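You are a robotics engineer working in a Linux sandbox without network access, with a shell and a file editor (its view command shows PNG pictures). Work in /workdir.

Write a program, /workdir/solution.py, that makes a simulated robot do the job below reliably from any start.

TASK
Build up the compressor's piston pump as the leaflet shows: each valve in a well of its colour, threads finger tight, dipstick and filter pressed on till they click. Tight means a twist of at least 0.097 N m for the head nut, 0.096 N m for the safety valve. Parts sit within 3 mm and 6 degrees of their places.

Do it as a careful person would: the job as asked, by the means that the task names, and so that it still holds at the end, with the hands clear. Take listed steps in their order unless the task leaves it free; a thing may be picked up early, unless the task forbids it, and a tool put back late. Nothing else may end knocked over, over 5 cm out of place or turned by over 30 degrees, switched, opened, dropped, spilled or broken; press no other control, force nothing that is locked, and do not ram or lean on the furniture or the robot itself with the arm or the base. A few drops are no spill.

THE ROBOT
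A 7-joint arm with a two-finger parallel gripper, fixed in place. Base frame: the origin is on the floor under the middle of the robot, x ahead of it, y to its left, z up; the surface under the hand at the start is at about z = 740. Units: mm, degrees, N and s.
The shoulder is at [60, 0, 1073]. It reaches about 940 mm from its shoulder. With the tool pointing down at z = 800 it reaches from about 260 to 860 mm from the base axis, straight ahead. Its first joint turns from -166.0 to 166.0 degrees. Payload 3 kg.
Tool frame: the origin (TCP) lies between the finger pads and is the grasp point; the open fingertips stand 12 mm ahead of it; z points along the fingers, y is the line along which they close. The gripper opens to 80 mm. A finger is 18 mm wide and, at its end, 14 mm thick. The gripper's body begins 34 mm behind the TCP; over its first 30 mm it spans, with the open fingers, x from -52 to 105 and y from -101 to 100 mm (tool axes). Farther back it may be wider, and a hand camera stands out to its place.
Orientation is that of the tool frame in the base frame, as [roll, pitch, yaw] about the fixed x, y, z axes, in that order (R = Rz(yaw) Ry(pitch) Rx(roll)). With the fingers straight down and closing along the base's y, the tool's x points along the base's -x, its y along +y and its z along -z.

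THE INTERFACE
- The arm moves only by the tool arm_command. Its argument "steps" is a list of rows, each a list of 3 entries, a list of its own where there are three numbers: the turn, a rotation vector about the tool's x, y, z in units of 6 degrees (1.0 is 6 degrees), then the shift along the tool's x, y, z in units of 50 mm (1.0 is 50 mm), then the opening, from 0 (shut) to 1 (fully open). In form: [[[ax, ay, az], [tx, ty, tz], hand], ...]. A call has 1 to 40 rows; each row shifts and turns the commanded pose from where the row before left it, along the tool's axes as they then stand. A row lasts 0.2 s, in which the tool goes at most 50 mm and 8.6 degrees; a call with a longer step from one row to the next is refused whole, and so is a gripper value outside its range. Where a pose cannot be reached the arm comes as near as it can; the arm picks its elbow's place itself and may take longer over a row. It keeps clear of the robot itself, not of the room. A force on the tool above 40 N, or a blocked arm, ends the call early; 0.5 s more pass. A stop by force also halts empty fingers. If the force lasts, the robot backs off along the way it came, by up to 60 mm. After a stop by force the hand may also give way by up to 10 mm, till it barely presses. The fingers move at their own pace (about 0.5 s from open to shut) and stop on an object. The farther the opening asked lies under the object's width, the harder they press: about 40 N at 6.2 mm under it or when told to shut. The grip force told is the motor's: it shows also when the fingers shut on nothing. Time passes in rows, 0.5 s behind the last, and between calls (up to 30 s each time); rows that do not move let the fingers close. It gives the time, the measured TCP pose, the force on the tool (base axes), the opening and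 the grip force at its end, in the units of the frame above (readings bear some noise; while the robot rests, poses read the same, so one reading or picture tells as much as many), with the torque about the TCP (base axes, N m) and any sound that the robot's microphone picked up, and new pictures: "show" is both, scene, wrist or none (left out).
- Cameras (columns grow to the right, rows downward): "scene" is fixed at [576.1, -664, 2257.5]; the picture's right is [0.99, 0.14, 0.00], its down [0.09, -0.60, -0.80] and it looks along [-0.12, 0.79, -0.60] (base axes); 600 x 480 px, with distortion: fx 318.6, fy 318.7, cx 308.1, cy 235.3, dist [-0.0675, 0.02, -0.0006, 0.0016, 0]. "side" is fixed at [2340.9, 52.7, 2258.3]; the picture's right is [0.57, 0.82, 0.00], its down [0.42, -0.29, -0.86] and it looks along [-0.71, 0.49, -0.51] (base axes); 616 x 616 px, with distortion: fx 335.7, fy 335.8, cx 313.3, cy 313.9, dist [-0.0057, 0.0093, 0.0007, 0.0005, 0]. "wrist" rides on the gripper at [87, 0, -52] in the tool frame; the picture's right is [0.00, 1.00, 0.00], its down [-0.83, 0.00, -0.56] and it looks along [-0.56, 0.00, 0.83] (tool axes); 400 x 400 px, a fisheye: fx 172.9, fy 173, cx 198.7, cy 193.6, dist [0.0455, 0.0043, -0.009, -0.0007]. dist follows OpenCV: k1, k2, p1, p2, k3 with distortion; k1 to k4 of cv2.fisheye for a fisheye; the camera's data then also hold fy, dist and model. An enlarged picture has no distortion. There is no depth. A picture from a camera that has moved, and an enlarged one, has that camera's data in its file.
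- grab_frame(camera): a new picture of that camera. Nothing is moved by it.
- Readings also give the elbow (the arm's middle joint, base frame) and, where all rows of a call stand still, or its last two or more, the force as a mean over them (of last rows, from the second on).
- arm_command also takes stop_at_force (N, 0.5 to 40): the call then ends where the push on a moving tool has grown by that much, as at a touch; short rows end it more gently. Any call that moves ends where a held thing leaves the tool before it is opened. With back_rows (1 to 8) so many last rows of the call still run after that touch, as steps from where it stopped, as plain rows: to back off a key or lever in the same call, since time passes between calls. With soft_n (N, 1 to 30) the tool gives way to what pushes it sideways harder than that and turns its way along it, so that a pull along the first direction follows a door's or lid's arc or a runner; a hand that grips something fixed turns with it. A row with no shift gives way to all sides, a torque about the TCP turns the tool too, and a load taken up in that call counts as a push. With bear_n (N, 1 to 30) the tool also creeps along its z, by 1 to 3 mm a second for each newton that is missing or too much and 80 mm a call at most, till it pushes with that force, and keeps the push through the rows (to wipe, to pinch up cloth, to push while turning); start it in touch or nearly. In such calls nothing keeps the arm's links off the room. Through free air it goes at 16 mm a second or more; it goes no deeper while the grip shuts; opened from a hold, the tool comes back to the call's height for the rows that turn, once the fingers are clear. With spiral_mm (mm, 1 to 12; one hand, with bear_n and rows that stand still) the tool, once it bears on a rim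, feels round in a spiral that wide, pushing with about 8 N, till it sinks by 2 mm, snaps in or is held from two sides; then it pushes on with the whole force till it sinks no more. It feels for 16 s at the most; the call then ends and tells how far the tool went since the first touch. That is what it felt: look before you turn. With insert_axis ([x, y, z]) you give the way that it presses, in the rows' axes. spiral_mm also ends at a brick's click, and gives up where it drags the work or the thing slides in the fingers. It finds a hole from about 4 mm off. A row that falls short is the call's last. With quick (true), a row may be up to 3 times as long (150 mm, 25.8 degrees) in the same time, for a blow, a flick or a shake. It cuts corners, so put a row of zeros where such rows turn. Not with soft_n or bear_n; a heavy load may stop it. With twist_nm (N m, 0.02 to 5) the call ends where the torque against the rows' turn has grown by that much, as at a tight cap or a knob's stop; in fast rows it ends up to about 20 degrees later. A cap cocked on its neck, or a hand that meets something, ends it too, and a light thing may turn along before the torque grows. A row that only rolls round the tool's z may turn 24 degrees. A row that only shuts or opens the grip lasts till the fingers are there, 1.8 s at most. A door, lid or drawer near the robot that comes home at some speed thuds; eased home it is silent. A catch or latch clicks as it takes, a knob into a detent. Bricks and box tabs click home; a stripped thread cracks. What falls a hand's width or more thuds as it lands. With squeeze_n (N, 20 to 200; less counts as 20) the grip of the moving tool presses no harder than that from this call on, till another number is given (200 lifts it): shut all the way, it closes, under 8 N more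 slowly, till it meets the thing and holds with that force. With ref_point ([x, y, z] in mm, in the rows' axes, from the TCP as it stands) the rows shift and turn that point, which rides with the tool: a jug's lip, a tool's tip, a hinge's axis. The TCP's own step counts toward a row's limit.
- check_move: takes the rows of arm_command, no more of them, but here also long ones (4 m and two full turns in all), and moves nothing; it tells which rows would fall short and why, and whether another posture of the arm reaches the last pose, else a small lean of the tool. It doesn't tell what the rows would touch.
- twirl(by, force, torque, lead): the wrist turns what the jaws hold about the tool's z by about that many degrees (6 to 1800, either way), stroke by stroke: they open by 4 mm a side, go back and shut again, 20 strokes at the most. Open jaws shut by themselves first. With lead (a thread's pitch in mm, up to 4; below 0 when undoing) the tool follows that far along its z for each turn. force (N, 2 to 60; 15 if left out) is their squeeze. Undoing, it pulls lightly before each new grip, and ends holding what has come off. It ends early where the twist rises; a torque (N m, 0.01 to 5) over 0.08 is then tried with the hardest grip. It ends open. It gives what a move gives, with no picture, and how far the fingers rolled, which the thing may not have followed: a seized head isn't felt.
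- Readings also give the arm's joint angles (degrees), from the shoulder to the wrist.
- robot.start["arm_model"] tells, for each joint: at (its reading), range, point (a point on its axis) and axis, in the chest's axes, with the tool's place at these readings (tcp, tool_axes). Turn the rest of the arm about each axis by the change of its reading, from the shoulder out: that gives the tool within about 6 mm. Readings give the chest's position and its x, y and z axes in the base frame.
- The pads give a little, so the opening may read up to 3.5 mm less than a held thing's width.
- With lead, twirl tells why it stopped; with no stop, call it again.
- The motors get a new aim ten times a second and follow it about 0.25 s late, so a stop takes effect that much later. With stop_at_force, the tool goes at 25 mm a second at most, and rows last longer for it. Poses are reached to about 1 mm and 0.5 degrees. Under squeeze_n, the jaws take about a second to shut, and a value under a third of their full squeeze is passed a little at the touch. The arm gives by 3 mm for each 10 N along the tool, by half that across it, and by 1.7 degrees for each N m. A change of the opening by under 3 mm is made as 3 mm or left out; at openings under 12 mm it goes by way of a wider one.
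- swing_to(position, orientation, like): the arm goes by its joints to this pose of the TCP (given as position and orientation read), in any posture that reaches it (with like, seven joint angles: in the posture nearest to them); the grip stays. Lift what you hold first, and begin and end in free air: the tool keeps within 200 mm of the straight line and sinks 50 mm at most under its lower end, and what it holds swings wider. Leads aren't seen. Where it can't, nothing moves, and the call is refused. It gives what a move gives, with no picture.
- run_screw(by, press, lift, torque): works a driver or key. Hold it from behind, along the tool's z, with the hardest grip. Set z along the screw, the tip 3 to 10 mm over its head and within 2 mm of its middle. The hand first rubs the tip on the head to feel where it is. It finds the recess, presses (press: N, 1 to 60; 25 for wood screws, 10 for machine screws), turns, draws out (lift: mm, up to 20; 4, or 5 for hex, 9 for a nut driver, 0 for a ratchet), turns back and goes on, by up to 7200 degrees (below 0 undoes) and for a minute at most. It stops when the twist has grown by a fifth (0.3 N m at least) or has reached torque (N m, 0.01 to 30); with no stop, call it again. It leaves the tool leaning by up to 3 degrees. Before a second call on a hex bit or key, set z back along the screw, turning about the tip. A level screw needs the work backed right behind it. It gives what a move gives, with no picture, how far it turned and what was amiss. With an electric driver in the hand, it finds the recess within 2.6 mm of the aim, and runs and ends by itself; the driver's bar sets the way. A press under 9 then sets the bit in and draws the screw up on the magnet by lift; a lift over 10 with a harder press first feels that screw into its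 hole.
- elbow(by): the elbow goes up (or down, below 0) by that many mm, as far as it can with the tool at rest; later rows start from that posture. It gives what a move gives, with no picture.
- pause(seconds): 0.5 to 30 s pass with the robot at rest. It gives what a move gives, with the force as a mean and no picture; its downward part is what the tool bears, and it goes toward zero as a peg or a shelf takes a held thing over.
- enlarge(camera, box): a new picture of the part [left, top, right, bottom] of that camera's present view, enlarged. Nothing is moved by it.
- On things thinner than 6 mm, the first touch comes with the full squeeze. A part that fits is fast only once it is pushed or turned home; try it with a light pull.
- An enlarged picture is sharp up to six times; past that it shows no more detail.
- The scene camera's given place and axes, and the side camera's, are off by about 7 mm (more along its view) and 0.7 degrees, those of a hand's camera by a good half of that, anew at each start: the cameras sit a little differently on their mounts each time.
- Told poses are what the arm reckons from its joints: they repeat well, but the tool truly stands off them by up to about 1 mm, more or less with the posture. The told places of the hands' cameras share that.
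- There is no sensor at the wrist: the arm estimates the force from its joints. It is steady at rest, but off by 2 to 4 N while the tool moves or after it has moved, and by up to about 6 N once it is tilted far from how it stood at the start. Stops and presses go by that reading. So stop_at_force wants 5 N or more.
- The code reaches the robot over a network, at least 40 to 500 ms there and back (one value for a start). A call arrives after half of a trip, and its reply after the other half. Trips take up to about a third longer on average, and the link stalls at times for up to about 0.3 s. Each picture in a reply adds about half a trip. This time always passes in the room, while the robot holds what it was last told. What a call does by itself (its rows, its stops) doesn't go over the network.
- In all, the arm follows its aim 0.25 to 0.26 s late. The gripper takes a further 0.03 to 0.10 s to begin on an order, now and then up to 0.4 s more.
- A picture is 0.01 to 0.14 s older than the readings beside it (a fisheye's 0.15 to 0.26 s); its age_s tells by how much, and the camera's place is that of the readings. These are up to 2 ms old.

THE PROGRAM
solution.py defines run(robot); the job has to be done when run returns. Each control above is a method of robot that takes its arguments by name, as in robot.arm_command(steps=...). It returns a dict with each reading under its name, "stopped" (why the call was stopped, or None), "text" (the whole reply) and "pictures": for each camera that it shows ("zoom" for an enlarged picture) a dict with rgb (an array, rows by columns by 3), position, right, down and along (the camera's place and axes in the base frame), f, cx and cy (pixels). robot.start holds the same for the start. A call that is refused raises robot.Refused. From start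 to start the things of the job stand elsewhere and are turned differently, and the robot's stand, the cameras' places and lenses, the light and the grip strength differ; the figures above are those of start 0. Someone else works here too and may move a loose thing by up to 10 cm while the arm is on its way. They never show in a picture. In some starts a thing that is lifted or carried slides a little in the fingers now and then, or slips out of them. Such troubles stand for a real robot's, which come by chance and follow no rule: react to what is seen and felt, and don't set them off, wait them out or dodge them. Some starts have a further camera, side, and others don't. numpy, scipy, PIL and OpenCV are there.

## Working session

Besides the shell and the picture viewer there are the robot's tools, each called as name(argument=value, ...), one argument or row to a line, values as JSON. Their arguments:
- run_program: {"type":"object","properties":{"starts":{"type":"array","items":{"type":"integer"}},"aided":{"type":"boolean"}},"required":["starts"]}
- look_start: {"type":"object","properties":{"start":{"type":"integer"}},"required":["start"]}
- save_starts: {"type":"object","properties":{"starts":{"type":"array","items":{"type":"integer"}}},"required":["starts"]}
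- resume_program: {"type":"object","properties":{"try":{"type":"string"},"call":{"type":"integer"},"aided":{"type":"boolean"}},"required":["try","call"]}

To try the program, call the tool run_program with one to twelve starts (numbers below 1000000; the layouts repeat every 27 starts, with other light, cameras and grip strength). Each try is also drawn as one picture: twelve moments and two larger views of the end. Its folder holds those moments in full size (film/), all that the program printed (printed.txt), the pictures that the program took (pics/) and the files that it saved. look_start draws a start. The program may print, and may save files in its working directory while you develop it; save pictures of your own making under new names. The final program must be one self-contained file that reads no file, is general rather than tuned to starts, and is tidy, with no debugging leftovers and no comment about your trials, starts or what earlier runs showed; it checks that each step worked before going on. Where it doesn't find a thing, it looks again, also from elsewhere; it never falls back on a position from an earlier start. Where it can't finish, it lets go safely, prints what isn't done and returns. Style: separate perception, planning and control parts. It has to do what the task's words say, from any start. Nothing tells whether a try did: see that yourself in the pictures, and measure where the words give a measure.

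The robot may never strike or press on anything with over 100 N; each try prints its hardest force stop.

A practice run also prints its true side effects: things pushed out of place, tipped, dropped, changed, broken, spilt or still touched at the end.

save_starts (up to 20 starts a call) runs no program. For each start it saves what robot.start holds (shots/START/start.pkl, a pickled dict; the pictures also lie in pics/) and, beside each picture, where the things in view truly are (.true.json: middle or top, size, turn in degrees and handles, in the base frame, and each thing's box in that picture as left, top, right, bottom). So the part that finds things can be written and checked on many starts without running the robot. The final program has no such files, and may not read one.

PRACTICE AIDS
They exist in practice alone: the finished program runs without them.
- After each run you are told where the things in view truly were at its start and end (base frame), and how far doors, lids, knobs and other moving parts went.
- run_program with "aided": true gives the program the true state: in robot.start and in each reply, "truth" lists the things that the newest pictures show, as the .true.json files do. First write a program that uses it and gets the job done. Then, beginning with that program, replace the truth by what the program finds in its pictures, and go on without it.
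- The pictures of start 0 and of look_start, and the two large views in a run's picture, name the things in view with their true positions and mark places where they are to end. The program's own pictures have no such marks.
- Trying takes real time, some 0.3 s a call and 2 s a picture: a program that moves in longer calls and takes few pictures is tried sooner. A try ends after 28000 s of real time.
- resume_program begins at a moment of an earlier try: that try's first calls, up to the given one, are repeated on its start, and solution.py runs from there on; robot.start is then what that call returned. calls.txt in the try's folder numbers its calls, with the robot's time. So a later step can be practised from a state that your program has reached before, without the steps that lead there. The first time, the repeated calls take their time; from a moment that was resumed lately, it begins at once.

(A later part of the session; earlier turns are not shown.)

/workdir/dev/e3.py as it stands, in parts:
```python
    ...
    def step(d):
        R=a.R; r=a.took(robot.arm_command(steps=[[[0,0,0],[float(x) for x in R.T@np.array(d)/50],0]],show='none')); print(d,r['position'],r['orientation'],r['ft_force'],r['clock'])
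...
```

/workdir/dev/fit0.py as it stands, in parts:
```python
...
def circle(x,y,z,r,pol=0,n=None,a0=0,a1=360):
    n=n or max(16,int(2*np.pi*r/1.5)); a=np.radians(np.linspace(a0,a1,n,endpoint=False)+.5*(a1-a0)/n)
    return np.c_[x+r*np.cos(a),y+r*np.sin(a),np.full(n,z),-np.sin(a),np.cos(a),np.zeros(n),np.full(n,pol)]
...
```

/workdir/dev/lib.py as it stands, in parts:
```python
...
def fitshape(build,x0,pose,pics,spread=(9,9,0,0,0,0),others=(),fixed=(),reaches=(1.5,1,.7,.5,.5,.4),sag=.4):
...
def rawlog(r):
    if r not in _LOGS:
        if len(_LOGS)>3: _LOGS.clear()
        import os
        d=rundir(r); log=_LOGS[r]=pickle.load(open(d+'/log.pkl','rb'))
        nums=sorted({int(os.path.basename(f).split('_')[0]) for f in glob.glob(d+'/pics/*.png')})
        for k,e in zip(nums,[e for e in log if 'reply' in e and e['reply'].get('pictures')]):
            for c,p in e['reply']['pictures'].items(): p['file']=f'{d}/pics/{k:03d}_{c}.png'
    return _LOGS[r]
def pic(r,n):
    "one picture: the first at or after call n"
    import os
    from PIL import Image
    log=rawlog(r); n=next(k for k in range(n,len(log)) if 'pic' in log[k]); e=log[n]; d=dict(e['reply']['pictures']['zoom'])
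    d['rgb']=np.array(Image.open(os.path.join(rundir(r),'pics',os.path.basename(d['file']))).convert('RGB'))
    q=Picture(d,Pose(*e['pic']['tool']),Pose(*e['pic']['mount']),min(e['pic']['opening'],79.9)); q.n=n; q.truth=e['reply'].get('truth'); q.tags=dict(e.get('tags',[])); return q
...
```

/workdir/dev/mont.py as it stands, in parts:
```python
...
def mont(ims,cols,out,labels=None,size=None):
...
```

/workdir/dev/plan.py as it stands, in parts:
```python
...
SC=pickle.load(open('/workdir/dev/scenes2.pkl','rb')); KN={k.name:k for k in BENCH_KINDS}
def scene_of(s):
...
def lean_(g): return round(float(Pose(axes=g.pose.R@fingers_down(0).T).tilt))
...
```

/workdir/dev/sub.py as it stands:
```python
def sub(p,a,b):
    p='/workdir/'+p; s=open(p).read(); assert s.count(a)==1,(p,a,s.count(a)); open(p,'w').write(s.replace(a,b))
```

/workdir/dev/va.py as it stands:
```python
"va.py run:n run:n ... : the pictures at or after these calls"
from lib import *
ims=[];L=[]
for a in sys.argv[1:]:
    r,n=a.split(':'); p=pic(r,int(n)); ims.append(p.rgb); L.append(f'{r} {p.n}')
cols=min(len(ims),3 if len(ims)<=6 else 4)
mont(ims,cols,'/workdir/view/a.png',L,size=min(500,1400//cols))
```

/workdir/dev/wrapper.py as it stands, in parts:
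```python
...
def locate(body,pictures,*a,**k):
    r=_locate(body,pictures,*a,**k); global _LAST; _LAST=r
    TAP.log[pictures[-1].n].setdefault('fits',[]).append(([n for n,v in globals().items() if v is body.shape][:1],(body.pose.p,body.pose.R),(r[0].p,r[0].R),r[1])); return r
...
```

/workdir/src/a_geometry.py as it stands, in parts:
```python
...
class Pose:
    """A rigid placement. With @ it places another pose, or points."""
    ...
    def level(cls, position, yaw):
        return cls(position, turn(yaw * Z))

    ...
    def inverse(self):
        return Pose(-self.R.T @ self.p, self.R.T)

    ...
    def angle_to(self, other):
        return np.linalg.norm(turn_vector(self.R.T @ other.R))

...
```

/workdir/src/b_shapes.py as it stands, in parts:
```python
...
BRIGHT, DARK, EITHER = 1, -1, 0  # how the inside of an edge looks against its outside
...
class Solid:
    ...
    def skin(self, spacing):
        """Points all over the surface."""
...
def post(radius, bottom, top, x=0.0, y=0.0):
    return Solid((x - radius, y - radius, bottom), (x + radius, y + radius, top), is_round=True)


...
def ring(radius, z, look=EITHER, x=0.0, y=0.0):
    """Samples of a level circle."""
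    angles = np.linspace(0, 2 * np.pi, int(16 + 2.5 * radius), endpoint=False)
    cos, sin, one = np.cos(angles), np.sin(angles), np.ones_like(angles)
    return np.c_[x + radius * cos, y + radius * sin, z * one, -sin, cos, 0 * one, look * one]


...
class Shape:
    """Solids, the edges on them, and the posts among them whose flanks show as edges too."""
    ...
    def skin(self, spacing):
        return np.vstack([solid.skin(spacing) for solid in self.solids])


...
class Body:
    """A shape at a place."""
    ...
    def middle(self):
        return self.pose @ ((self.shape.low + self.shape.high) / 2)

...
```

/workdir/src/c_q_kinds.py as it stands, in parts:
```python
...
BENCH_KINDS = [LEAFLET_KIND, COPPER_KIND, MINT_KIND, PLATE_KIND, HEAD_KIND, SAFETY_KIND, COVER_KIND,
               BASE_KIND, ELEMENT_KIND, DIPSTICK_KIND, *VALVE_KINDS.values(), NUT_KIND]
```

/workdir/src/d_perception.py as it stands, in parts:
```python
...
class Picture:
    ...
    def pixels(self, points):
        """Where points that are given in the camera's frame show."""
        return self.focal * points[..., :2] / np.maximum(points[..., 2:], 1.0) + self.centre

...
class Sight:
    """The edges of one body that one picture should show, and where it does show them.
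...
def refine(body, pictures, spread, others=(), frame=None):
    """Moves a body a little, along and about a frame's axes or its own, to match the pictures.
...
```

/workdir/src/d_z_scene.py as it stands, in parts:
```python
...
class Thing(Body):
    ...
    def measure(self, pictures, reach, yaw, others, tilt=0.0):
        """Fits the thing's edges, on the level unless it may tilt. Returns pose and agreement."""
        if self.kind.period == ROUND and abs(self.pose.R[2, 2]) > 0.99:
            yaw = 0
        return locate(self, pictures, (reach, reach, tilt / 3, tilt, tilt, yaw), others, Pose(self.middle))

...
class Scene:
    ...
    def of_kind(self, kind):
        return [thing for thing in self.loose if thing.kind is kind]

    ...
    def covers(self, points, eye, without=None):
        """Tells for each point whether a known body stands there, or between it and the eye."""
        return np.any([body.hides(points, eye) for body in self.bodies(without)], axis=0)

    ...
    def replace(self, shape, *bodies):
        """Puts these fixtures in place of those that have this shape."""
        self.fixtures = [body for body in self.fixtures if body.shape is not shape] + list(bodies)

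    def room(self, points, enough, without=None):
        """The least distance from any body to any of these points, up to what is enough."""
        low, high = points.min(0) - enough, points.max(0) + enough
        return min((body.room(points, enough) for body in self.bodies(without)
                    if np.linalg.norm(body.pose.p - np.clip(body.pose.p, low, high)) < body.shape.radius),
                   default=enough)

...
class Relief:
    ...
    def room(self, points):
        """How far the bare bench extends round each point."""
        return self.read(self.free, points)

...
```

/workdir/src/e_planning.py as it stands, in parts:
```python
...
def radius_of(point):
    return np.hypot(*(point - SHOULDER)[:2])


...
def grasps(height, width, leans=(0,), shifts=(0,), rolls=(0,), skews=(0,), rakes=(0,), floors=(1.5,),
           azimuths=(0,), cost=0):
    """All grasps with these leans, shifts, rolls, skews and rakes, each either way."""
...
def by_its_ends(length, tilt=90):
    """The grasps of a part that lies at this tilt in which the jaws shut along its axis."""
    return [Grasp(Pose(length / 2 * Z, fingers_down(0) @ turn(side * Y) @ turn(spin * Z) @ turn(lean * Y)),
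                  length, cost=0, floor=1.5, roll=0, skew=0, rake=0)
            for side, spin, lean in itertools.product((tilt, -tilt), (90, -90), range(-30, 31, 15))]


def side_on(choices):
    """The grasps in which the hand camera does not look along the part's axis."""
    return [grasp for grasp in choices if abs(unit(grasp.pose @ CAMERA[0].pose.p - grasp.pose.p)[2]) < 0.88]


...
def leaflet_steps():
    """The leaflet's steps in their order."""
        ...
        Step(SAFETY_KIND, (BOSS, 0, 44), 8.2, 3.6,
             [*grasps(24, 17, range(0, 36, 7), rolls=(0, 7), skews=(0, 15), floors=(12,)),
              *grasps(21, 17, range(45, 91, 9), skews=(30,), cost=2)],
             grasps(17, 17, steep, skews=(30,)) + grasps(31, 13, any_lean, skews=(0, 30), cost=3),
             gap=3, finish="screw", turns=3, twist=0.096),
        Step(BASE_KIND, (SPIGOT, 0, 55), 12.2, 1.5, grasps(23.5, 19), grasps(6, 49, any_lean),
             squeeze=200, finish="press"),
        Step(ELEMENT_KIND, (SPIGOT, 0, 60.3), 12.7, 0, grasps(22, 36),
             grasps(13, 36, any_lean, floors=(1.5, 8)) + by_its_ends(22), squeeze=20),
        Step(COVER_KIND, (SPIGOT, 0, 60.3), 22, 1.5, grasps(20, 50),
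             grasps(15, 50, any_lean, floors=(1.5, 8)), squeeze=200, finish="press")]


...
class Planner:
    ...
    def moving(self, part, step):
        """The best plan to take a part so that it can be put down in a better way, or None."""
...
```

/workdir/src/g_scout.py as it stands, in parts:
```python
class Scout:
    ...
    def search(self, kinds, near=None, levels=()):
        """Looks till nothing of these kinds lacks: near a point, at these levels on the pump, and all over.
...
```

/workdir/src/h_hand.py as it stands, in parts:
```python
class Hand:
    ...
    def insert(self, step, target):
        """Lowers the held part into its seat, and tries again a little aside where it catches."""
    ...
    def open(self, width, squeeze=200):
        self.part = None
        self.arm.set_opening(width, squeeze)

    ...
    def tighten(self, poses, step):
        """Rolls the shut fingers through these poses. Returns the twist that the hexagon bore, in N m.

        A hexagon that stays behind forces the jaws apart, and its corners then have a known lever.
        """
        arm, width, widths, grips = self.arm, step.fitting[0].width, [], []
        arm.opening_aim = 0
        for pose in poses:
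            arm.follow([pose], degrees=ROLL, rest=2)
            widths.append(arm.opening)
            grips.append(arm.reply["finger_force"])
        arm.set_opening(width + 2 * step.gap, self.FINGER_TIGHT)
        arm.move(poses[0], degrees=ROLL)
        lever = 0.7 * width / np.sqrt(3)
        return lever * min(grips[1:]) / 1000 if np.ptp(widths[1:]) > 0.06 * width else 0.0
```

```bash
cd /workdir/dev; cat > far.py <<'EOF'
"parts at the limit of reach: is there a grasp, at the start or in their turn?"
from plan import *
import collections
def case(seed):
    rng=np.random.default_rng(seed); keys=sorted(SC)
    for _ in range(999):
        s=keys[rng.integers(len(keys))]; sc,pl=scene_of(s); steps=leaflet_steps()
        k=[1,2,3,8,9,14,15,16][seed%8]; step=steps[k]; P=sc.of_kind(step.kind)
        if not P: continue
        part=P[0]
        for _ in range(60):
            c=sc.pump.pose@np.array([rng.uniform(-520,480),rng.uniform(-240,200),0])
            if not 835<radius_of(c)<884: continue
            part.pose=Pose.level((c[0],c[1],sc.level),rng.uniform(0,360))@step.kind.looks[0].resting
            if sc.room(part.pose@part.shape.skin(4),30,part)>=25: break
        else: continue
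        break
    t=time.time(); a=pl.moving(part,step); t=time.time()-t; b=None
    if not a:
        for st in steps[:k]:
            Q=[q for q in sc.of_kind(st.kind) if q is not part]
            if Q: Q[0].pose=sc.pump.pose@Pose(st.seat); sc.fitted.append(Q[0]); sc.loose.remove(Q[0])
        b=pl.moving(part,step)
    g=(a or b) and (a or b).grasp
    return seed,s,step.kind.name,round(radius_of(part.middle)),(sc.pump.pose.inverse()@part.middle)[:2].round(),'start' if a else 'turn' if b else 'NONE',g and f'lean {lean_(g)} {g.pose.p} roll {g.roll}','%.0fs'%t
if __name__=='__main__':
    from multiprocessing import Pool
    C=collections.Counter()
    for r in Pool(2).imap(case,[int(a) for a in sys.argv[2:]] or range(int(sys.argv[1]))):
        C[r[2],r[5]]+=1
        if r[5]!='start' or len(sys.argv)>2: print(*r,flush=True)
    print(sorted(C.items()))
EOF
timeout 570 python far.py 128
```

```text
0 13 dipstick 860 [370. 171.] NONE None 1s
1 3 valve plate 848 [-458.  128.] NONE None 82s
7 10 filter cover 877 [-493.   46.] turn lean 36 [ 0.  0. 15.] roll 0 3s
9 0 valve plate 835 [475. 156.] NONE None 75s
19 9 cylinder head 856 [-434.   74.] NONE None 10s
24 4 dipstick 874 [350. 161.] NONE None 1s
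33 13 valve plate 861 [-500.  -84.] NONE None 54s
40 9 dipstick 866 [-461.   64.] NONE None 1s
41 15 valve plate 854 [447. 131.] NONE None 69s
43 8 cylinder head 859 [-467.   41.] NONE None 8s
48 5 dipstick 850 [345. 129.] NONE None 1s
```

```bash
cd /workdir; cat > /tmp/e2.py <<'EOF'
import sys; sys.path.insert(0,'/workdir/dev')
from sub import sub
sub('src/e_planning.py','''def side_on(choices):''','''def at_arms_length(height, width, shift):
    """The grasps with the very fingertips, leaning and tipped, for a part that is hard to reach."""
    return [grasp for grasp in grasps(height, width, range(24, 46, 3), (shift,), (0, 8, 15), cost=4)
            if grasp.pose.p[0] * grasp.pose.R[0, 2] < 0]


def side_on(choices):''')
sub('src/e_planning.py','''             grasps(13, 36, any_lean, floors=(1.5, 8)) + by_its_ends(22), squeeze=20),''','''             grasps(13, 36, any_lean, floors=(1.5, 8)) + by_its_ends(22) + at_arms_length(19, 36, 8), squeeze=20),''')
EOF
python /tmp/e2.py; sed -n 85,111p src/c_models.py; cd dev; cat nu.py; python va.py 049.51:87 043.24:141
```

```text
VALVE_PLATE = slab(10, [*[ring(11, 10, DARK, x, y) for x, y in WELLS],
                        *[rectangle(9.8, 11.8, 10, EITHER, 1, 1.9 * x, y) for x, y in WELLS]])
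HEAD = slab(26, [ring(9.8, 39.2, EITHER, BOSS), ring(5.15, 39.2, DARK, BOSS),
                 ring(4.25, 54.2, DARK, SPIGOT), ring(5.7, 54.2, EITHER, SPIGOT)],
            [post(10, 26, 39.2, BOSS), post(12, 26, 41.5, SPIGOT), post(7, 41.5, 53.5, SPIGOT)])
VALVE = turned([(10, 0, 5.8), (8.5, 5.8, 13.5)],
               [ring(9.15, 0), ring(10, 0.3), ring(10, 5.8), ring(8.5, 5.8), ring(8.5, 13.5), ring(2.65, 15.05)])
NUT_BODY = Hexagon(13, 0, 10, 0.47)
NUT_OUTSIDE = Shape([NUT_BODY], [NUT_BODY.edges])
NUT = Shape([NUT_BODY], [NUT_BODY.edges, ring(4.3, 10), ring(5, 0)])  # its underside is countersunk
SAFETY_VALVE = turned([(6.45, 22, 37.8), (3.4, 37.8, 43.5)],
                      [hexagon(17, 10), hexagon(17, 21.8), ridges(17, 11, 21), ring(6.45, 37.8),
                       ring(3.3, 44)], [post(5, 0, 10), post(8.5, 10, 21.8)])
DIPSTICK = turned([(1.85, -35, -11), (5.15, -7.5, 0), (10, 0, 4.1), (7, 4.1, 38)],
                  [ring(1, -35.8), ring(3, -10.8), ring(10, 0), ring(10, 4.1), ring(7, 38), ring(5.1, 40)])
FILTER_BASE = Shape([post(25, 0, 4.3), post(21.9, 4.3, 10.7), post(9, 4.3, 18)],
                    [ring(25, 0), ring(25, 4.3), ring(21.9, 10.7), ring(20, 10.7, DARK),
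                     ring(9, 18, BRIGHT), ring(7.2, 18, DARK), ring(7.2, 0)])
ELEMENT = turned([(18, 0, 22)], [ring(18, 0), ring(18, 22, BRIGHT), ring(10.65, 22, DARK), ring(10.65, 0)])
COVER = turned([(24.9, 0, 28)],
               [ring(24.8, 0), ring(23, 0), ring(25, 28), ring(16, 28.3, BRIGHT), ring(11.8, 28.3, DARK)])
BLOCK = Shape([block(48, 116, 0, 40, y=30)], [rectangle(47, 115, z, cut=4, y=30) for z in (0, 40)])
UNSEEN = Shape([post(2, -60, 1)])  # something that a fingertip has met
GASKET_REST = Shape([block(14, 96, -14, -0.5, x) for x in (-43, 43)])
LEAFLET = Shape([*[Solid((-218, low / 2 - 5, low), (218, 200, high))
                   for low, high in itertools.pairwise([0, 7, 14, 22, 32, *range(44, 265, 22)])],
                 block(1500, 20, 0, 450, y=200)])  # with the bench's backboard behind it
from sc import *
def solve(sc,pl,part,step,most=6,verbose=True):
    seat=sc.pump.pose@Pose(step.seat); out=[]; pl.letdowns=[]
    for k in range(most):
        t=time.time(); plan=pl.fitting(part,step,seat) or pl.moving(part,step)
        if plan: out.append(('FIT ' if plan.target else 'MOVE ')+gs(plan.grasp)); return k,out
        t1=time.time(); n=pl.nudging(part)
        if n is None: out.append('NONE %.0fs'%(time.time()-t1)); return -1,out
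        out.append(f"{'top' if n.bears else 'side'} lean {180-n.tool.tilt:.0f} at {(sc.pump.pose.R.T@(n.tool.p-part.middle)).round()} by {(sc.pump.pose.R.T@n.shift).round()} {t1-t:.0f}+{time.time()-t1:.0f}s")
        tip=n.tool@(0,0,12); d=unit(n.shift); pt=tip+d*((part.middle-tip)@d)*(not n.bears); pl.letdowns.append(n.tool)
        part.pose=slide(part,pt,n.shift*.85)[-1].pose
        if sc.pump.distance(part.corners()*(1,1,0)+(sc.level+1)*Z).min()>0: part.pose=part.pose.shifted((sc.level-part.bottom)*Z)
    return -2,out
if __name__=='__main__':
  for r,n in (('043.26',848),('043.24',264),('043.13',245),('043.10',299),('043.3',118),('043.14',801),('043.14',824)):
    sc,pl,steps=at(r,n); step=steps[0]; part=sc.of_kind(step.kind)[0]
    print(r,step.kind.name,(sc.pump.pose.inverse()@part.middle).round(),*solve(sc,pl,part,step)[1],sep='\n    ')
```

View /workdir/view/a.png

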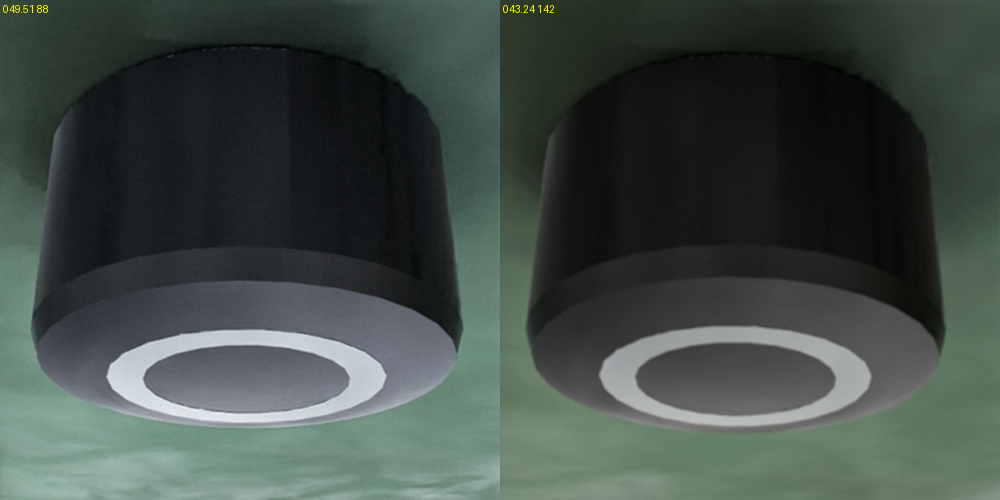

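```bash
cd /workdir; cat src/d_perception.py
```

```text
# ======================================================================================
# Perception
# ======================================================================================

class Picture:
    """An undistorted picture from the hand camera, with the hand as it stood then."""

    def __init__(self, data, tool, mount, opening):
        self.rgb = data["rgb"]
        self.focal, self.centre = data["f"], np.array([data["cx"], data["cy"]])
        self.tool, self.camera = tool, tool @ mount
        self.hand = Body(hand_shape(opening), tool)
        self.smooth = cv2.GaussianBlur(self.rgb.astype(np.float32), (0, 0), 0.7)

    def pixels(self, points):
        """Where points that are given in the camera's frame show."""
        return self.focal * points[..., :2] / np.maximum(points[..., 2:], 1.0) + self.centre

    def project(self, points):
        return self.pixels(self.camera.inverse() @ points)

    def contains(self, pixels, margin=3):
        size = np.array(self.rgb.shape[1::-1])
        return np.all((pixels > margin) & (pixels < size - 1 - margin), axis=-1)

    def shows(self, points, bodies=()):
        """Tells for each point whether it is in view, past the hand and these bodies."""
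        seen = self.contains(self.project(points))
        is_hand = any(body.shape is self.hand.shape for body in bodies)
        for body in bodies if is_hand else (self.hand, *bodies):
            seen &= ~body.hides(points, self.camera.p)
        return seen

    def on_level(self, pixels, z):
        """The points at this height that show at these pixels."""
        rays = np.c_[(pixels - self.centre) / self.focal, np.ones(len(pixels))] @ self.camera.R.T
        return self.camera.p + rays * (z - self.camera.p[2]) / np.minimum(rays[:, 2:], -1e-3)


def sample(image, pixels):
    """An image's values at a table of pixels."""
    pixels = pixels.astype(np.float32)
    return cv2.remap(image, pixels[..., 0], pixels[..., 1], cv2.INTER_LINEAR,
                     borderMode=cv2.BORDER_REPLICATE)


class Sight:
    """The edges of one body that one picture should show, and where it does show them.

    The edges are kept in a frame that moves with the body; placements are that frame's.
    """

    def __init__(self, picture, body, others=(), frame=None):
        self.picture = picture
        edges = body.shape.edges_from(body.pose.inverse() @ picture.camera.p)
        edges = edges[picture.shows(body.pose @ edges[:, :3], [body, *others])]
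        inner = Pose() if frame is None else frame.inverse() @ body.pose
        self.edges = np.c_[inner @ edges[:, :3], edges[:, 3:6] @ inner.R.T, edges[:, 6]]
        self.found = np.zeros(len(edges), bool)
        self.spots = self.normals = np.zeros((len(edges), 2))
        self.reach = 0.0

    def trace(self, placement):
        """The edges' pixels and inward normals, for a body so placed in the camera's frame."""
        pixels = self.picture.pixels(placement @ self.edges[:, :3])
        ahead = self.picture.pixels(placement @ (self.edges[:, :3] + 0.1 * self.edges[:, 3:6]))
        return pixels, unit(ahead - pixels)[:, ::-1] * (1, -1)

    def scores(self, placement, steps, slack):
        """How well the edges match, to within a slack in mm, after each of these nudges."""
        turns = placement.R @ turn(steps[:, 3:])
        edges = self.edges[::1 + len(self.edges) // 150]
        points = np.einsum("hij,nj->hni", turns, edges[:, :3]) + (placement @ steps[:, None, :3])
        pixels = self.picture.pixels(points)
        ahead = self.picture.pixels(points + np.einsum("hij,nj->hni", turns, edges[:, 3:6]))
        width = max(1.5, slack * self.picture.focal / np.median(points[..., 2]))
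        across = width * unit(ahead - pixels)[..., ::-1] * (1, -1)
        step = (sample(self.picture.smooth, pixels + across)
                - sample(self.picture.smooth, pixels - across))
        strength = np.sqrt((step ** 2).mean(2)) * (step.sum(2) * edges[:, 6] >= 0)
        return (strength ** 2 / (strength ** 2 + 15 ** 2) * self.picture.contains(pixels)).mean(1)

    def search(self, placement, reach):
        """Looks across each edge, this many mm each way, for a step in colour."""
        pixels, self.normals = self.trace(placement)
        depth = np.median((placement @ self.edges[:, :3])[:, 2])
        self.reach = float(np.clip(reach * self.picture.focal / depth, 2.5, 30))
        offsets = np.arange(-self.reach, self.reach + 0.1, 0.5)
        lines = pixels[:, None] + offsets[:, None] * self.normals[:, None]
        beside = self.normals[:, None, ::-1] * (1, -1)
        profiles = np.mean([sample(self.picture.smooth, lines + k * beside) for k in (-1, 0, 1)], 0)
        steps, offsets = profiles[:, 2:] - profiles[:, :-2], offsets[1:-1]
        strength = np.sqrt((steps ** 2).mean(2)) * (steps.sum(2) * self.edges[:, 6:] >= 0)
        before, here, after = strength[:, :-2], strength[:, 1:-1], strength[:, 2:]
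        peaks = here * ((here >= before) & (here >= after))
        best = np.argmax(np.sqrt(peaks) * np.exp(-(offsets[1:-1] / self.reach) ** 2), axis=1)
        before, here, after, peak = (a[np.arange(len(best)), best]
                                     for a in (before, here, after, peaks))
        fine = np.clip((before - after) / np.minimum(before - 2 * here + after, -1e-6), -2, 2) / 4
        self.spots = pixels + (offsets[best + 1] + fine)[:, None] * self.normals
        self.found = (peak > 2.5) & self.picture.contains(self.spots)

    def errors(self, placement):
        """How many pixels each edge lies off the step that was found for it."""
        pixels = self.picture.pixels(placement @ self.edges[:, :3])
        return ((pixels - self.spots) * self.normals).sum(1)[self.found]


def fit_edges(sights, placements, spread, reaches):
    """Finds the numbers for which placements(numbers) lays each sight's edges on its picture.

    The numbers are expected within about the spread of zero; a spread of zero fixes one.
    Returns them, and for each sight the share of its edges that then agree with the picture.
    """
    spread = np.array(spread, float)
    free, numbers = np.flatnonzero(spread), np.zeros(len(spread))
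    used = [i for i, sight in enumerate(sights) if len(sight.edges) > 5]
    if not used:
        return numbers, np.zeros(len(sights))

    def errors(values):
        placed = placements(values)
        return np.concatenate([sights[i].errors(placed[i]) for i in used])

    for reach in reaches:
        placed = placements(numbers)
        for i in used:
            sights[i].search(placed[i], reach)
        scale = np.concatenate([np.full(sights[i].found.sum(), max(0.6, sights[i].reach / 5))
                                for i in used])
        now = errors(numbers)
        slopes = np.array([errors(numbers + 0.01 * step) - now
                           for step in np.eye(len(spread))[free]]).T / 0.01
        change, prior = np.zeros(len(free)), 1 / spread[free] ** 2
        for _ in range(6):
            weighted = slopes.T / (1 + ((now + slopes @ change) / scale) ** 2) / (4 * scale) ** 2
            change = -np.linalg.solve(weighted @ slopes + np.diag(prior),
                                      weighted @ now + prior * numbers[free])
        numbers[free] += change
    agreement = np.zeros(len(sights))
    for i in used:
        off = np.abs(sights[i].errors(placements(numbers)[i]))
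        agreement[i] = (off < max(1.0, sights[i].reach / 3)).sum() / len(sights[i].edges)
    return numbers, agreement


def refine(body, pictures, spread, others=(), frame=None):
    """Moves a body a little, along and about a frame's axes or its own, to match the pictures.

    Returns its pose and the share of its edges that agree.
    """
    frame = frame or body.pose
    inner = frame.inverse() @ body.pose
    for reaches in ((3, 2, 1.2), (0.8, 0.5)):
        sights = [Sight(picture, Body(body.shape, frame @ inner), others, frame)
                  for picture in pictures]
        views = [picture.camera.inverse() @ frame for picture in pictures]
        step, agreement = fit_edges(sights, lambda s: [view.nudged(s) for view in views],
                                    spread, reaches)
        frame = frame.nudged(step)
    return frame @ inner, np.average(agreement, weights=[len(s.edges) + 1e-9 for s in sights])


def locate(body, pictures, spread, others=(), frame=None, slack=1.2):
    """Like refine, for a body that may be anywhere within the spread."""
    frame = frame or body.pose
    sights = [Sight(picture, body, others, frame) for picture in pictures]
    sights = [sight for sight in sights if len(sight.edges) > 5]
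    if not sights:
        return body.pose, 0.0
    steps = np.random.default_rng(0).uniform(-1, 1, (3000, 6)) * spread
    steps[0], steps[1:500] = 0, steps[1:500] / 3
    scores = sum(sight.scores(sight.picture.camera.inverse() @ frame, steps, slack)
                 for sight in sights)
    fits = []
    for _ in range(4):
        step = steps[np.argmax(scores)]
        scores[np.all(np.abs(steps - step) <= np.array(spread) / 4, axis=1)] = 0
        moved = frame.nudged(step)
        guess = Body(body.shape, moved @ frame.inverse() @ body.pose)
        fits.append(refine(guess, pictures, spread, others, moved))
    return max(fits, key=lambda fit: fit[1])


def rough_mount(picture):
    """Where the hand camera sits, to about a millimetre, from a picture of the fingers."""
    hand, agreement = locate(picture.hand, [picture], (9, 9, 24, 0, 0, 0), frame=picture.camera)
    return hand.inverse() @ picture.camera, agreement


def calibrate(mount, pump, finger_pictures, pump_pictures):
    """Finds how the hand camera truly sits, and the pump's pose, from pictures of both."""
    for reaches in ((3, 2, 2), (2, 1.2, 0.7, 0.5, 0.5)):
        for picture in finger_pictures + pump_pictures:
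            picture.camera = picture.tool @ mount
        sights = [Sight(picture, Body(PUMP, pump)) for picture in pump_pictures]
        sights += [Sight(picture, picture.hand) for picture in finger_pictures]

        def placements(numbers):
            camera, placed = mount.nudged(numbers[:6]), pump.nudged(numbers[6:12])
            sags = numbers[12:].reshape(-1, 3)
            return ([(picture.tool.shifted(sag) @ camera).inverse() @ placed
                     for picture, sag in zip(pump_pictures, sags)]
                    + [camera.inverse()] * len(finger_pictures))

        spread = [6, 6, 6, 1, 1, 1, 8, 8, 8, 0, 0, 4] + [0.3] * 3 * len(pump_pictures)
        numbers, agreement = fit_edges(sights, placements, spread, reaches)
        mount, pump = mount.nudged(numbers[:6]), pump.nudged(numbers[6:12])
    return mount, pump, agreement
```

```bash
cd /workdir/dev; sed -n 100,181p ../src/b_shapes.py | grep -n "def turned" -A22; cat > /tmp/t4.py <<'EOF'
import sys; sys.path.insert(0,'/workdir/dev')
from lib import *
import os
out=[]
for d in sorted(glob.glob('/workdir/runs/04[369]_start*')):
    r=os.path.basename(d).replace('_start','.')
    if not os.path.exists(d+'/pics'): continue
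    log=rawlog(r)
    for n,e in enumerate(log):
        F=[f for f in e.get('fits',[]) if f[0]==['COVER']]
        if F and 'pic' in e and len(F)<=2:
            try: p=pic(r,n)
            except Exception as x: continue
            f=F[-1]; c=p.camera.inverse()@np.array(f[2][0])
            if np.linalg.norm(c)<190: out.append((r,n,f[1],f[2],f[3],p))
for o in out: o[5].truth=None; o[5].tags=None; o[5].hand=o[5].hand.pose,float(np.ptp([s.middle[1] if hasattr(s,'middle') else 0 for s in o[5].hand.shape.solids[:1]]))
pickle.dump([(r,n,a,b,c) for r,n,a,b,c,p in out],open('/workdir/dev/covers.pkl','wb'))
print(len(out)); print([(r,n,round(c,2)) for r,n,a,b,c,p in out])
EOF
timeout 500 python /tmp/t4.py | cut -c1-3000
```

```text
97
[('043.17', 1037, np.float64(0.47)), ('043.17', 1041, np.float64(0.68)), ('043.17', 1067, np.float64(0.64)), ('043.17', 1071, np.float64(0.71)), ('043.17', 1074, np.float64(0.71)), ('043.17', 1076, np.float64(0.72)), ('043.17', 1079, np.float64(0.7)), ('043.17', 1088, np.float64(0.65)), ('043.20', 1235, np.float64(0.5)), ('043.20', 1239, np.float64(0.65)), ('043.20', 1243, np.float64(0.7)), ('043.20', 1245, np.float64(0.7)), ('043.20', 1248, np.float64(0.64)), ('043.20', 1259, np.float64(0.66)), ('043.22', 855, np.float64(0.52)), ('043.22', 859, np.float64(0.67)), ('043.22', 885, np.float64(0.64)), ('043.22', 889, np.float64(0.66)), ('043.22', 892, np.float64(0.72)), ('043.22', 894, np.float64(0.71)), ('043.22', 897, np.float64(0.69)), ('043.22', 907, np.float64(0.58)), ('043.24', 142, np.float64(0.27)), ('043.6', 891, np.float64(0.56)), ('043.6', 895, np.float64(0.64)), ('043.6', 921, np.float64(0.55)), ('043.6', 925, np.float64(0.69)), ('043.6', 928, np.float64(0.68)), ('043.6', 930, np.float64(0.7)), ('043.6', 933, np.float64(0.68)), ('043.6',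 936, np.float64(0.71)), ('043.6', 938, np.float64(0.7)), ('043.6', 941, np.float64(0.67)), ('043.6', 952, np.float64(0.67)), ('043.7', 1064, np.float64(0.58)), ('043.7', 1068, np.float64(0.66)), ('043.7', 1094, np.float64(0.64)), ('043.7', 1098, np.float64(0.69)), ('043.7', 1101, np.float64(0.71)), ('043.7', 1103, np.float64(0.71)), ('043.7', 1106, np.float64(0.7)), ('043.7', 1116, np.float64(0.66)), ('043.8', 780, np.float64(0.59)), ('043.8', 784, np.float64(0.72)), ('043.8', 788, np.float64(0.71)), ('043.8', 790, np.float64(0.69)), ('043.8', 793, np.float64(0.67)), ('043.8', 804, np.float64(0.52)), ('046.34', 1022, np.float64(0.45)), ('046.34', 1026, np.float64(0.68)), ('046.34', 1029, np.float64(0.73)), ('046.34', 1031, np.float64(0.72)), ('046.34', 1034, np.float64(0.71)), ('046.34', 1045, np.float64(0.64)), ('046.44', 1209, np.float64(0.5)), ('046.44', 1213, np.float64(0.66)), ('046.44', 1217, np.float64(0.71)), ('046.44', 1219, np.float64(0.71)), ('046.44', 1222, np.float64(0.69)), ('046.44', 1231, np.float64(0.47)), ('046.47', 1329, np.float64(0.55)), ('046.47', 1333, np.float64(0.64)), ('046.47', 1337, np.float64(0.7)), ('046.47', 1339, np.float64(0.68)), ('046.47', 1342, np.float64(0.65)), ('046.47', 1354, np.float64(0.58)), ('046.57', 1412, np.float64(0.49)), ('046.57', 1416, np.float64(0.66)), ('046.57', 1442, np.float64(0.61)), ('046.57', 1446, np.float64(0.7)), ('046.57', 1449, np.float64(0.71)), ('046.57', 1451, np.float64(0.72)), ('046.57', 1454, np.float64(0.69)), ('046.57', 1463, np.float64(0.54)), ('049.50', 1387, np.float64(0.53)), ('049.50', 1391, np.float64(0.69)), ('049.50', 1417, np.float64(0.61)), ('049.50', 1421, np.float64(0.72)), ('049.50', 1425, np.float64(0.71)), ('049.50', 1427, np.float64(0.7)), ('049.50', 1430, np.float64(0.67)), ('049.50',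 1439, np.float64(0.69)), ('049.51', 88, np.float64(0.23)), ('049.61', 991, np.float64(0.55)), ('049.61', 995, np.float64(0.69)), ('049
```

```bash
cd /workdir/dev; grep -n "^def turned" -A16 ../src/b_shapes.py; grep -n "^def ring" -A12 ../src/b_shapes.py; grep -n "^class Shape" -A45 ../src/b_shapes.py; cat > /tmp/t5.py <<'EOF'
import sys; sys.path.insert(0,'/workdir/dev')
from lib import *
import os,collections
A=collections.defaultdict(list); out=[]
for d in sorted(glob.glob('/workdir/runs/04[1369]_start*')):
    r=os.path.basename(d).replace('_start','.')
    log=pickle.load(open(d+'/log.pkl','rb'))
    for n,e in enumerate(log):
        F=e.get('fits',[])
        if F and 'pic' in e and F[0][0] and not any(t[0]=='confirm' for t in e.get('tags',[])):
            f=max(F,key=lambda f:f[3]); op=e['pic']['opening']; tool=Pose(*e['pic']['tool']); z=(tool.inverse()@np.array(f[2][0]))[2]
            prev=log[n-1]
            mode='insp' if any(t[0]=='inspect' for t in e.get('tags',[])) else 'held' if prev.get('reply',{}).get('finger_force',0)>10 else 'take' if len(F)==1 and op<79.5 else 'other'
            A[F[0][0][0],mode].append(f[3]); out.append((F[0][0][0],mode,r,n,f[1],f[2],f[3],os.path.exists(d+'/pics')))
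pickle.dump(out,open('/workdir/dev/fitsall.pkl','wb'))
for k in sorted(A):
    if k[1]!='other': print(k,len(A[k]),np.percentile(A[k],[2,5,15,50,90]))
EOF
timeout 500 python /tmp/t5.py
```

```text
91:def ring(radius, z, look=EITHER, x=0.0, y=0.0):
92-    """Samples of a level circle."""
93-    angles = np.linspace(0, 2 * np.pi, int(16 + 2.5 * radius), endpoint=False)
94-    cos, sin, one = np.cos(angles), np.sin(angles), np.ones_like(angles)
95-    return np.c_[x + radius * cos, y + radius * sin, z * one, -sin, cos, 0 * one, look * one]
96-
97-
98-def polygon(corners, z, look=EITHER, cut=0.0, spacing=2.0):
99-    """Samples of a level polygon's sides, less a cut at each corner."""
100-    corners = np.c_[corners, np.full(len(corners), z)]
101-    return np.vstack([segment(a + cut * unit(b - a), b - cut * unit(b - a), look, spacing)
102-                      for a, b in zip(corners, np.roll(corners, -1, 0))])
103-
121:class Shape:
122-    """Solids, the edges on them, and the posts among them whose flanks show as edges too."""
123-
124-    def __init__(self, solids, edges=(), flanks=()):
125-        self.solids, self.flanks = list(solids), list(flanks)
126-        self.edges = np.vstack([np.zeros((0, 7)), *edges])
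127-        self.low = np.min([solid.middle - solid.half for solid in self.solids], axis=0)
128-        self.high = np.max([solid.middle + solid.half for solid in self.solids], axis=0)
129-        self.radius = np.linalg.norm(np.maximum(-self.low, self.high))
130-
131-    def edges_from(self, eye):
132-        edges = [self.edges]
133-        for flank in self.flanks:
134-            toward = (eye - flank.middle) * (1, 1, 0)
135-            angle = np.degrees(np.arccos(min(1.0, flank.half[0] / np.linalg.norm(toward))))
136-            for side in (1, -1):
137-                middle = flank.middle + flank.half[0] * heading(bearing(toward) + side * angle)
138-                reach = side * (flank.half[2] - 0.5) * Z
139-                edges.append(segment(middle - reach, middle + reach, spacing=1.0))
140-        return np.vstack(edges)
141-
142-    def skin(self, spacing):
143-        return np.vstack([solid.skin(spacing) for solid in self.solids])
144-
145-
146-@dataclass(eq=False)
147-class Body:
148-    """A shape at a place."""
149-    shape: Shape
150-    pose: Pose
151-
152-    def hides(self, points, eye):
153-        local = self.pose.inverse()
154-        points, eye = local @ points, local @ eye
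155-        return np.any([solid.hides(points, eye) for solid in self.shape.solids], axis=0)
156-
157-    def distance(self, points):
158-        points = self.pose.inverse() @ points
159-        return np.min([solid.distance(points) for solid in self.shape.solids], axis=0)
160-
161-    def room(self, points, enough):
162-        """The least distance to any of these points, counted no farther than is enough."""
163-        local = self.pose.inverse() @ points
164-        near = np.all((local > self.shape.low - enough) & (local < self.shape.high + enough), axis=1)
165-        return min(enough, self.distance(points[near]).min()) if near.any() else enough
166-
('COPPER_GASKET', 'held') 214 [0.83 0.83 0.85 0.91 0.95]
('COPPER_GASKET', 'insp') 46 [0.9  0.91 0.91 0.94 0.97]
('COPPER_GASKET', 'take') 85 [0.71 0.82 0.91 0.96 1.  ]
('COVER', 'held') 105 [0.63 0.64 0.66 0.7  0.72]
('COVER', 'insp') 24 [0.49 0.52 0.56 0.65 0.68]
('COVER', 'take') 37 [0.18 0.26 0.47 0.54 0.64]
('DIPSTICK', 'held') 225 [0.58 0.61 0.63 0.69 0.8 ]
('DIPSTICK', 'insp') 43 [0.71 0.71 0.72 0.74 0.93]
('DIPSTICK', 'take') 90 [0.52 0.64 0.71 0.78 0.86]
('ELEMENT', 'held') 109 [0.54 0.63 0.75 0.82 0.89]
('ELEMENT', 'insp') 23 [0.95 0.95 0.96 0.98 0.99]
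('ELEMENT', 'take') 41 [0.45 0.61 0.85 0.94 0.98]
('FILTER_BASE', 'held') 113 [0.52 0.56 0.66 0.72 0.75]
('FILTER_BASE', 'insp') 24 [0.7  0.71 0.75 0.77 0.79]
('FILTER_BASE', 'take') 44 [0.46 0.54 0.59 0.67 0.75]
('HEAD', 'held') 157 [0.67 0.71 0.74 0.79 0.87]
('HEAD', 'insp') 35 [0.74 0.76 0.79 0.82 0.86]
('HEAD', 'take') 55 [0.14 0.43 0.78 0.87 0.91]
('HEAD_GASKET', 'held') 177 [0.56 0.69 0.81 0.84 0.92]
('HEAD_GASKET', 'insp') 36 [0.81 0.83 0.87 0.9  0.93]
('HEAD_GASKET', 'take') 58 [0.74 0.8  0.9  0.99 1.  ]
('NUT', 'held') 644 [0.69 0.81 0.87 0.93 0.98]
('NUT', 'insp') 189 [0.64 0.69 0.87 0.93 0.99]
('NUT', 'take') 246 [0.17 0.51 0.78 0.89 0.96]
('SAFETY_VALVE', 'held') 165 [0.   0.   0.73 0.83 0.9 ]
('SAFETY_VALVE', 'insp') 24 [0.81 0.81 0.82 0.85 0.89]
('SAFETY_VALVE', 'take') 77 [0.17 0.59 0.7  0.79 0.86]
('VALVE', 'held') 768 [0.71 0.74 0.81 0.86 0.91]
('VALVE', 'insp') 218 [0.93 0.93 0.94 0.97 0.98]
('VALVE', 'take') 294 [0.04 0.55 0.73 0.88 0.94]
('VALVE_PLATE', 'held') 189 [0.72 0.73 0.75 0.78 0.85]
('VALVE_PLATE', 'insp') 40 [0.63 0.63 0.73 0.75 0.79]
('VALVE_PLATE', 'take') 75 [0.12 0.62 0.77 0.84 0.94]
```

```bash
cd /workdir/dev; grep -n "def turned" -A6 ../src/*.py; cat > ov.py <<'EOF'
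"overlays of a shape's fits: green agrees, red does not"
from lib import *
ALL=[o for o in pickle.load(open('/workdir/dev/fitsall.pkl','rb')) if o[7]]
def overlay(p,body,k=1.0):
    s=Sight(p,body); pl=p.camera.inverse()@body.pose; s.search(pl,0.5); px=p.pixels(pl@s.edges[:,:3])
    ok=s.found&(np.abs(((px-s.spots)*s.normals).sum(1))<max(1,s.reach/3))
    g=np.uint8(255*(p.rgb/255.)**0.6); k=700/g.shape[0]; im=cv2.resize(g,None,fx=k,fy=k,interpolation=cv2.INTER_CUBIC)
    for (u,v),o in zip(px,ok): cv2.circle(im,(int((u+.5)*k),int((v+.5)*k)),2,(0,255,0) if o else (255,0,0),-1)
    return im
def sheet(name,shape,picks,refit=False):
    ims=[];L=[]
    for o in picks:
        p=pic(o[2],o[3]); pose,ag=Pose(*o[5]),o[6]
        if refit: pose,ag=refine(Body(shape,pose),[p],(2,2,2,3,3,0))
        ims.append(overlay(p,Body(shape,pose))); L.append(f'{o[1]} {o[2]}:{o[3]} {ag:.2f}')
    mont(ims,3,'/workdir/view/a.png',L,size=520)
def picks(name):
    P=[]
    for mode,qs in (('take',(.05,.15,.5)),('held',(.01,.4)),('insp',(.1,))):
        S=sorted([o for o in ALL if o[0]==name and o[1]==mode],key=lambda o:o[6]); P+=[S[int(q*len(S))] for q in qs]
    return P
if __name__=='__main__': sheet(sys.argv[1],globals()[sys.argv[1]],picks(sys.argv[1]),len(sys.argv)>2)
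EOF
timeout 300 python ov.py COVER
```

```text
../src/c_models.py:67:def turned(posts, edges, solids=()):
../src/c_models.py-68-    """A part made of posts, given as radius, bottom and top, one upon the other."""
../src/c_models.py-69-    posts = [post(*sizes) for sizes in posts]
../src/c_models.py-70-    return Shape([*posts, *solids], edges, flanks=posts)
../src/c_models.py-71-
../src/c_models.py-72-
../src/c_models.py-73-PUMP = Shape(
```

View /workdir/view/a.png

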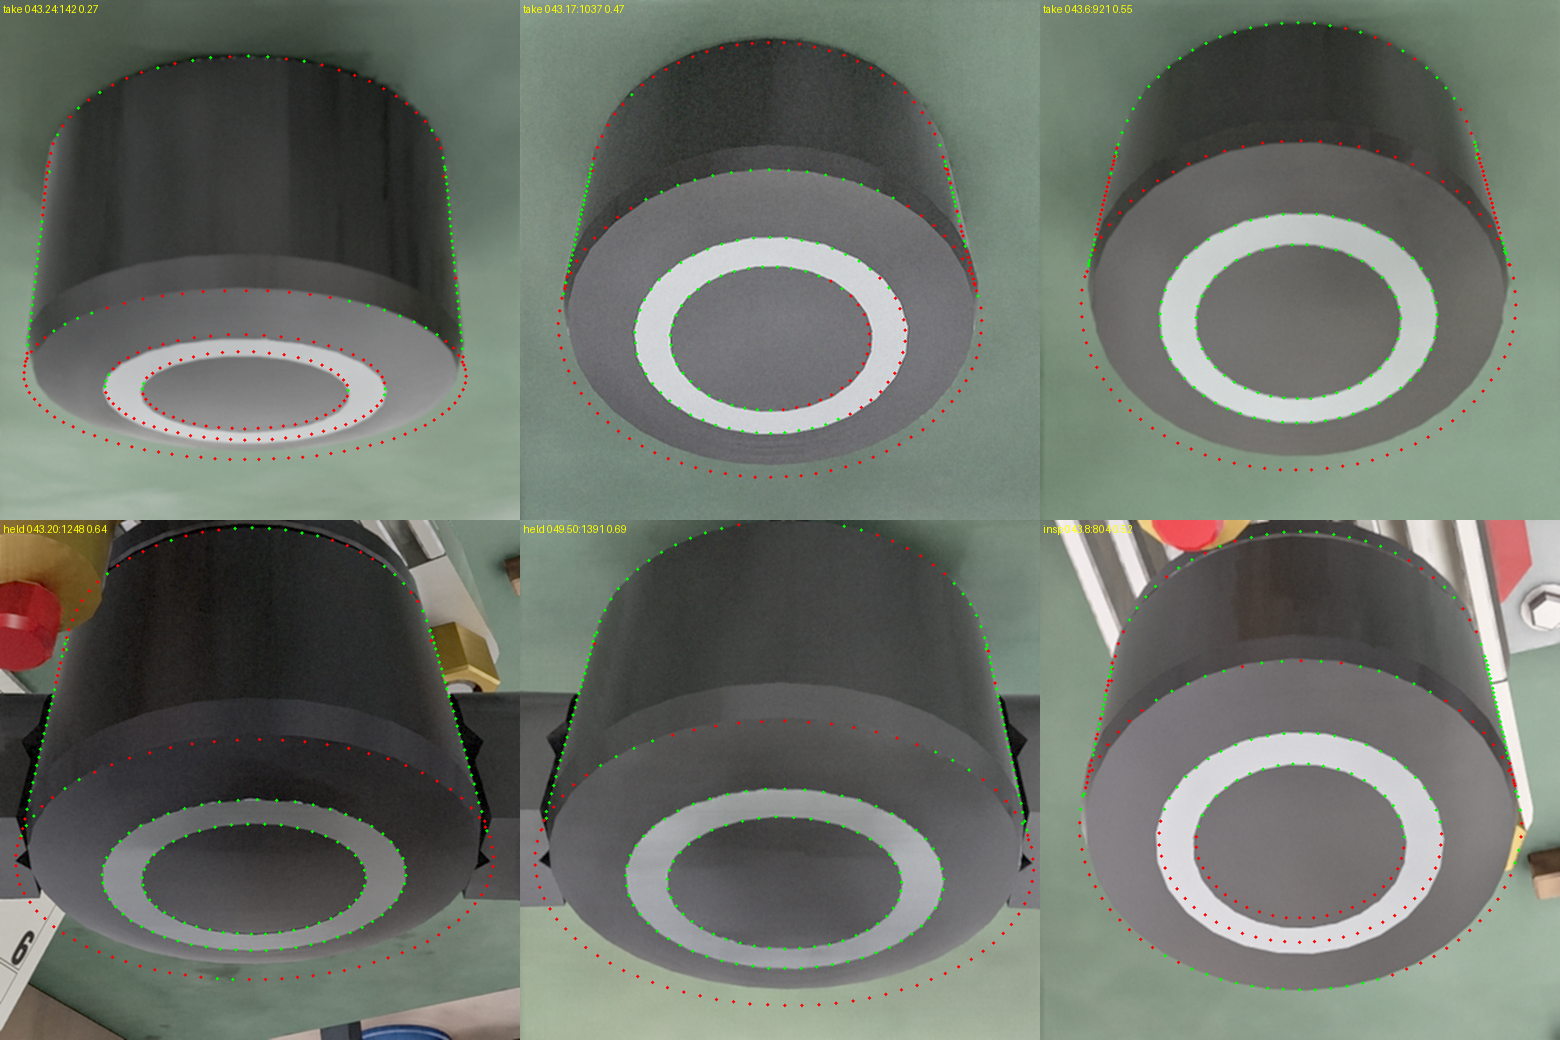

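```bash
cd /workdir/dev; cat > fs.py <<'EOF'
from ov import *
def centred(name,count,seed=0,modes=('take','held','insp'),least=0):
    S=[o for o in ALL if o[0]==name and o[1] in modes and o[6]>least]; rng=np.random.default_rng(seed); S=[S[i] for i in sorted(rng.permutation(len(S))[:count])]
    P=[]
    for o in S:
        p=pic(o[2],o[3]); inv=Pose(*o[5]).inverse(); p.camera=inv@p.camera; p.tool=inv@p.tool; p.hand=Body(p.hand.shape,p.tool); p.o=o; P.append(p)
    return P
def rescore(name,shape,count=60,verbose=False):
    import collections; A=collections.defaultdict(list)
    for mode in ('take','held','insp'):
        S=[o for o in ALL if o[0]==name and o[1]==mode]; S=S[::max(1,len(S)//count)]
        for o in S:
            p=pic(o[2],o[3]); pose=Pose(*o[5]); old=globals()[name]
            def fit(sh):
                if mode=='take': return Thing(sh,Pose(*o[4]),[k for k in BENCH_KINDS if k.shape is old][0]).measure([p],4,6,())
                if mode=='insp': return locate(Body(sh,Pose(*o[4])),[p],(1,1,4,2,2,0))
                return locate(Body(sh,pose),[p],(2,.5,3,1,3,1),(),p.tool)
            a,b=fit(old),fit(shape); A[mode].append((a[1],b[1],*(a[0].inverse()@b[0].p),a[0].angle_to(b[0])))
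        a=np.array(A[mode]); print(mode,len(a),'old',np.percentile(a[:,0],[0,5,15,50]),'new',np.percentile(a[:,1],[0,5,15,50]),'shift',np.median(a[:,2:],0),a[:,2:].std(0),flush=True)
EOF
cat > /tmp/t6.py <<'EOF'
import sys; sys.path.insert(0,'/workdir/dev')
from fs import *
P=centred('COVER',24,modes=('take','insp'),least=0.2)+centred('COVER',8,modes=('held',))
def build(R,rb,zc,rt,zt,r1,z1,r2,z2):
    return Shape([post(R,0,zc),post(rt-.2,zc,zt)],[ring(rb,0),ring(R,zc),ring(rt,zt),ring(r1,z1,BRIGHT),ring(r2,z2,DARK)],[post(R,0,zc)])
sh,poses=fitshape(build,dict(R=24.9,rb=24.8,zc=24,rt=24.2,zt=27.3,r1=16,z1=28.3,r2=11.8,z2=28.3),Pose(),P,spread=(0,0,0,0,0,0),sag=1.0)
mont([overlay(p,Body(sh,q)) for p,q in list(zip(P,poses))[::6]],3,'/workdir/view/a.png',None,size=520)
EOF
timeout 500 python /tmp/t6.py
```

```text
pose [0. 0. 0.] 0.0 med 0.29 sag [0.73 0.25 1.45] 
    R=24.96(0.01) rb=24.96(0.02) zc=23.69(0.03) rt=23.98(0.01) zt=26.73(0.03) r1=16.00(0.01) z1=28.35(0.03) r2=11.87(0.01) z2=28.37(0.03)
```

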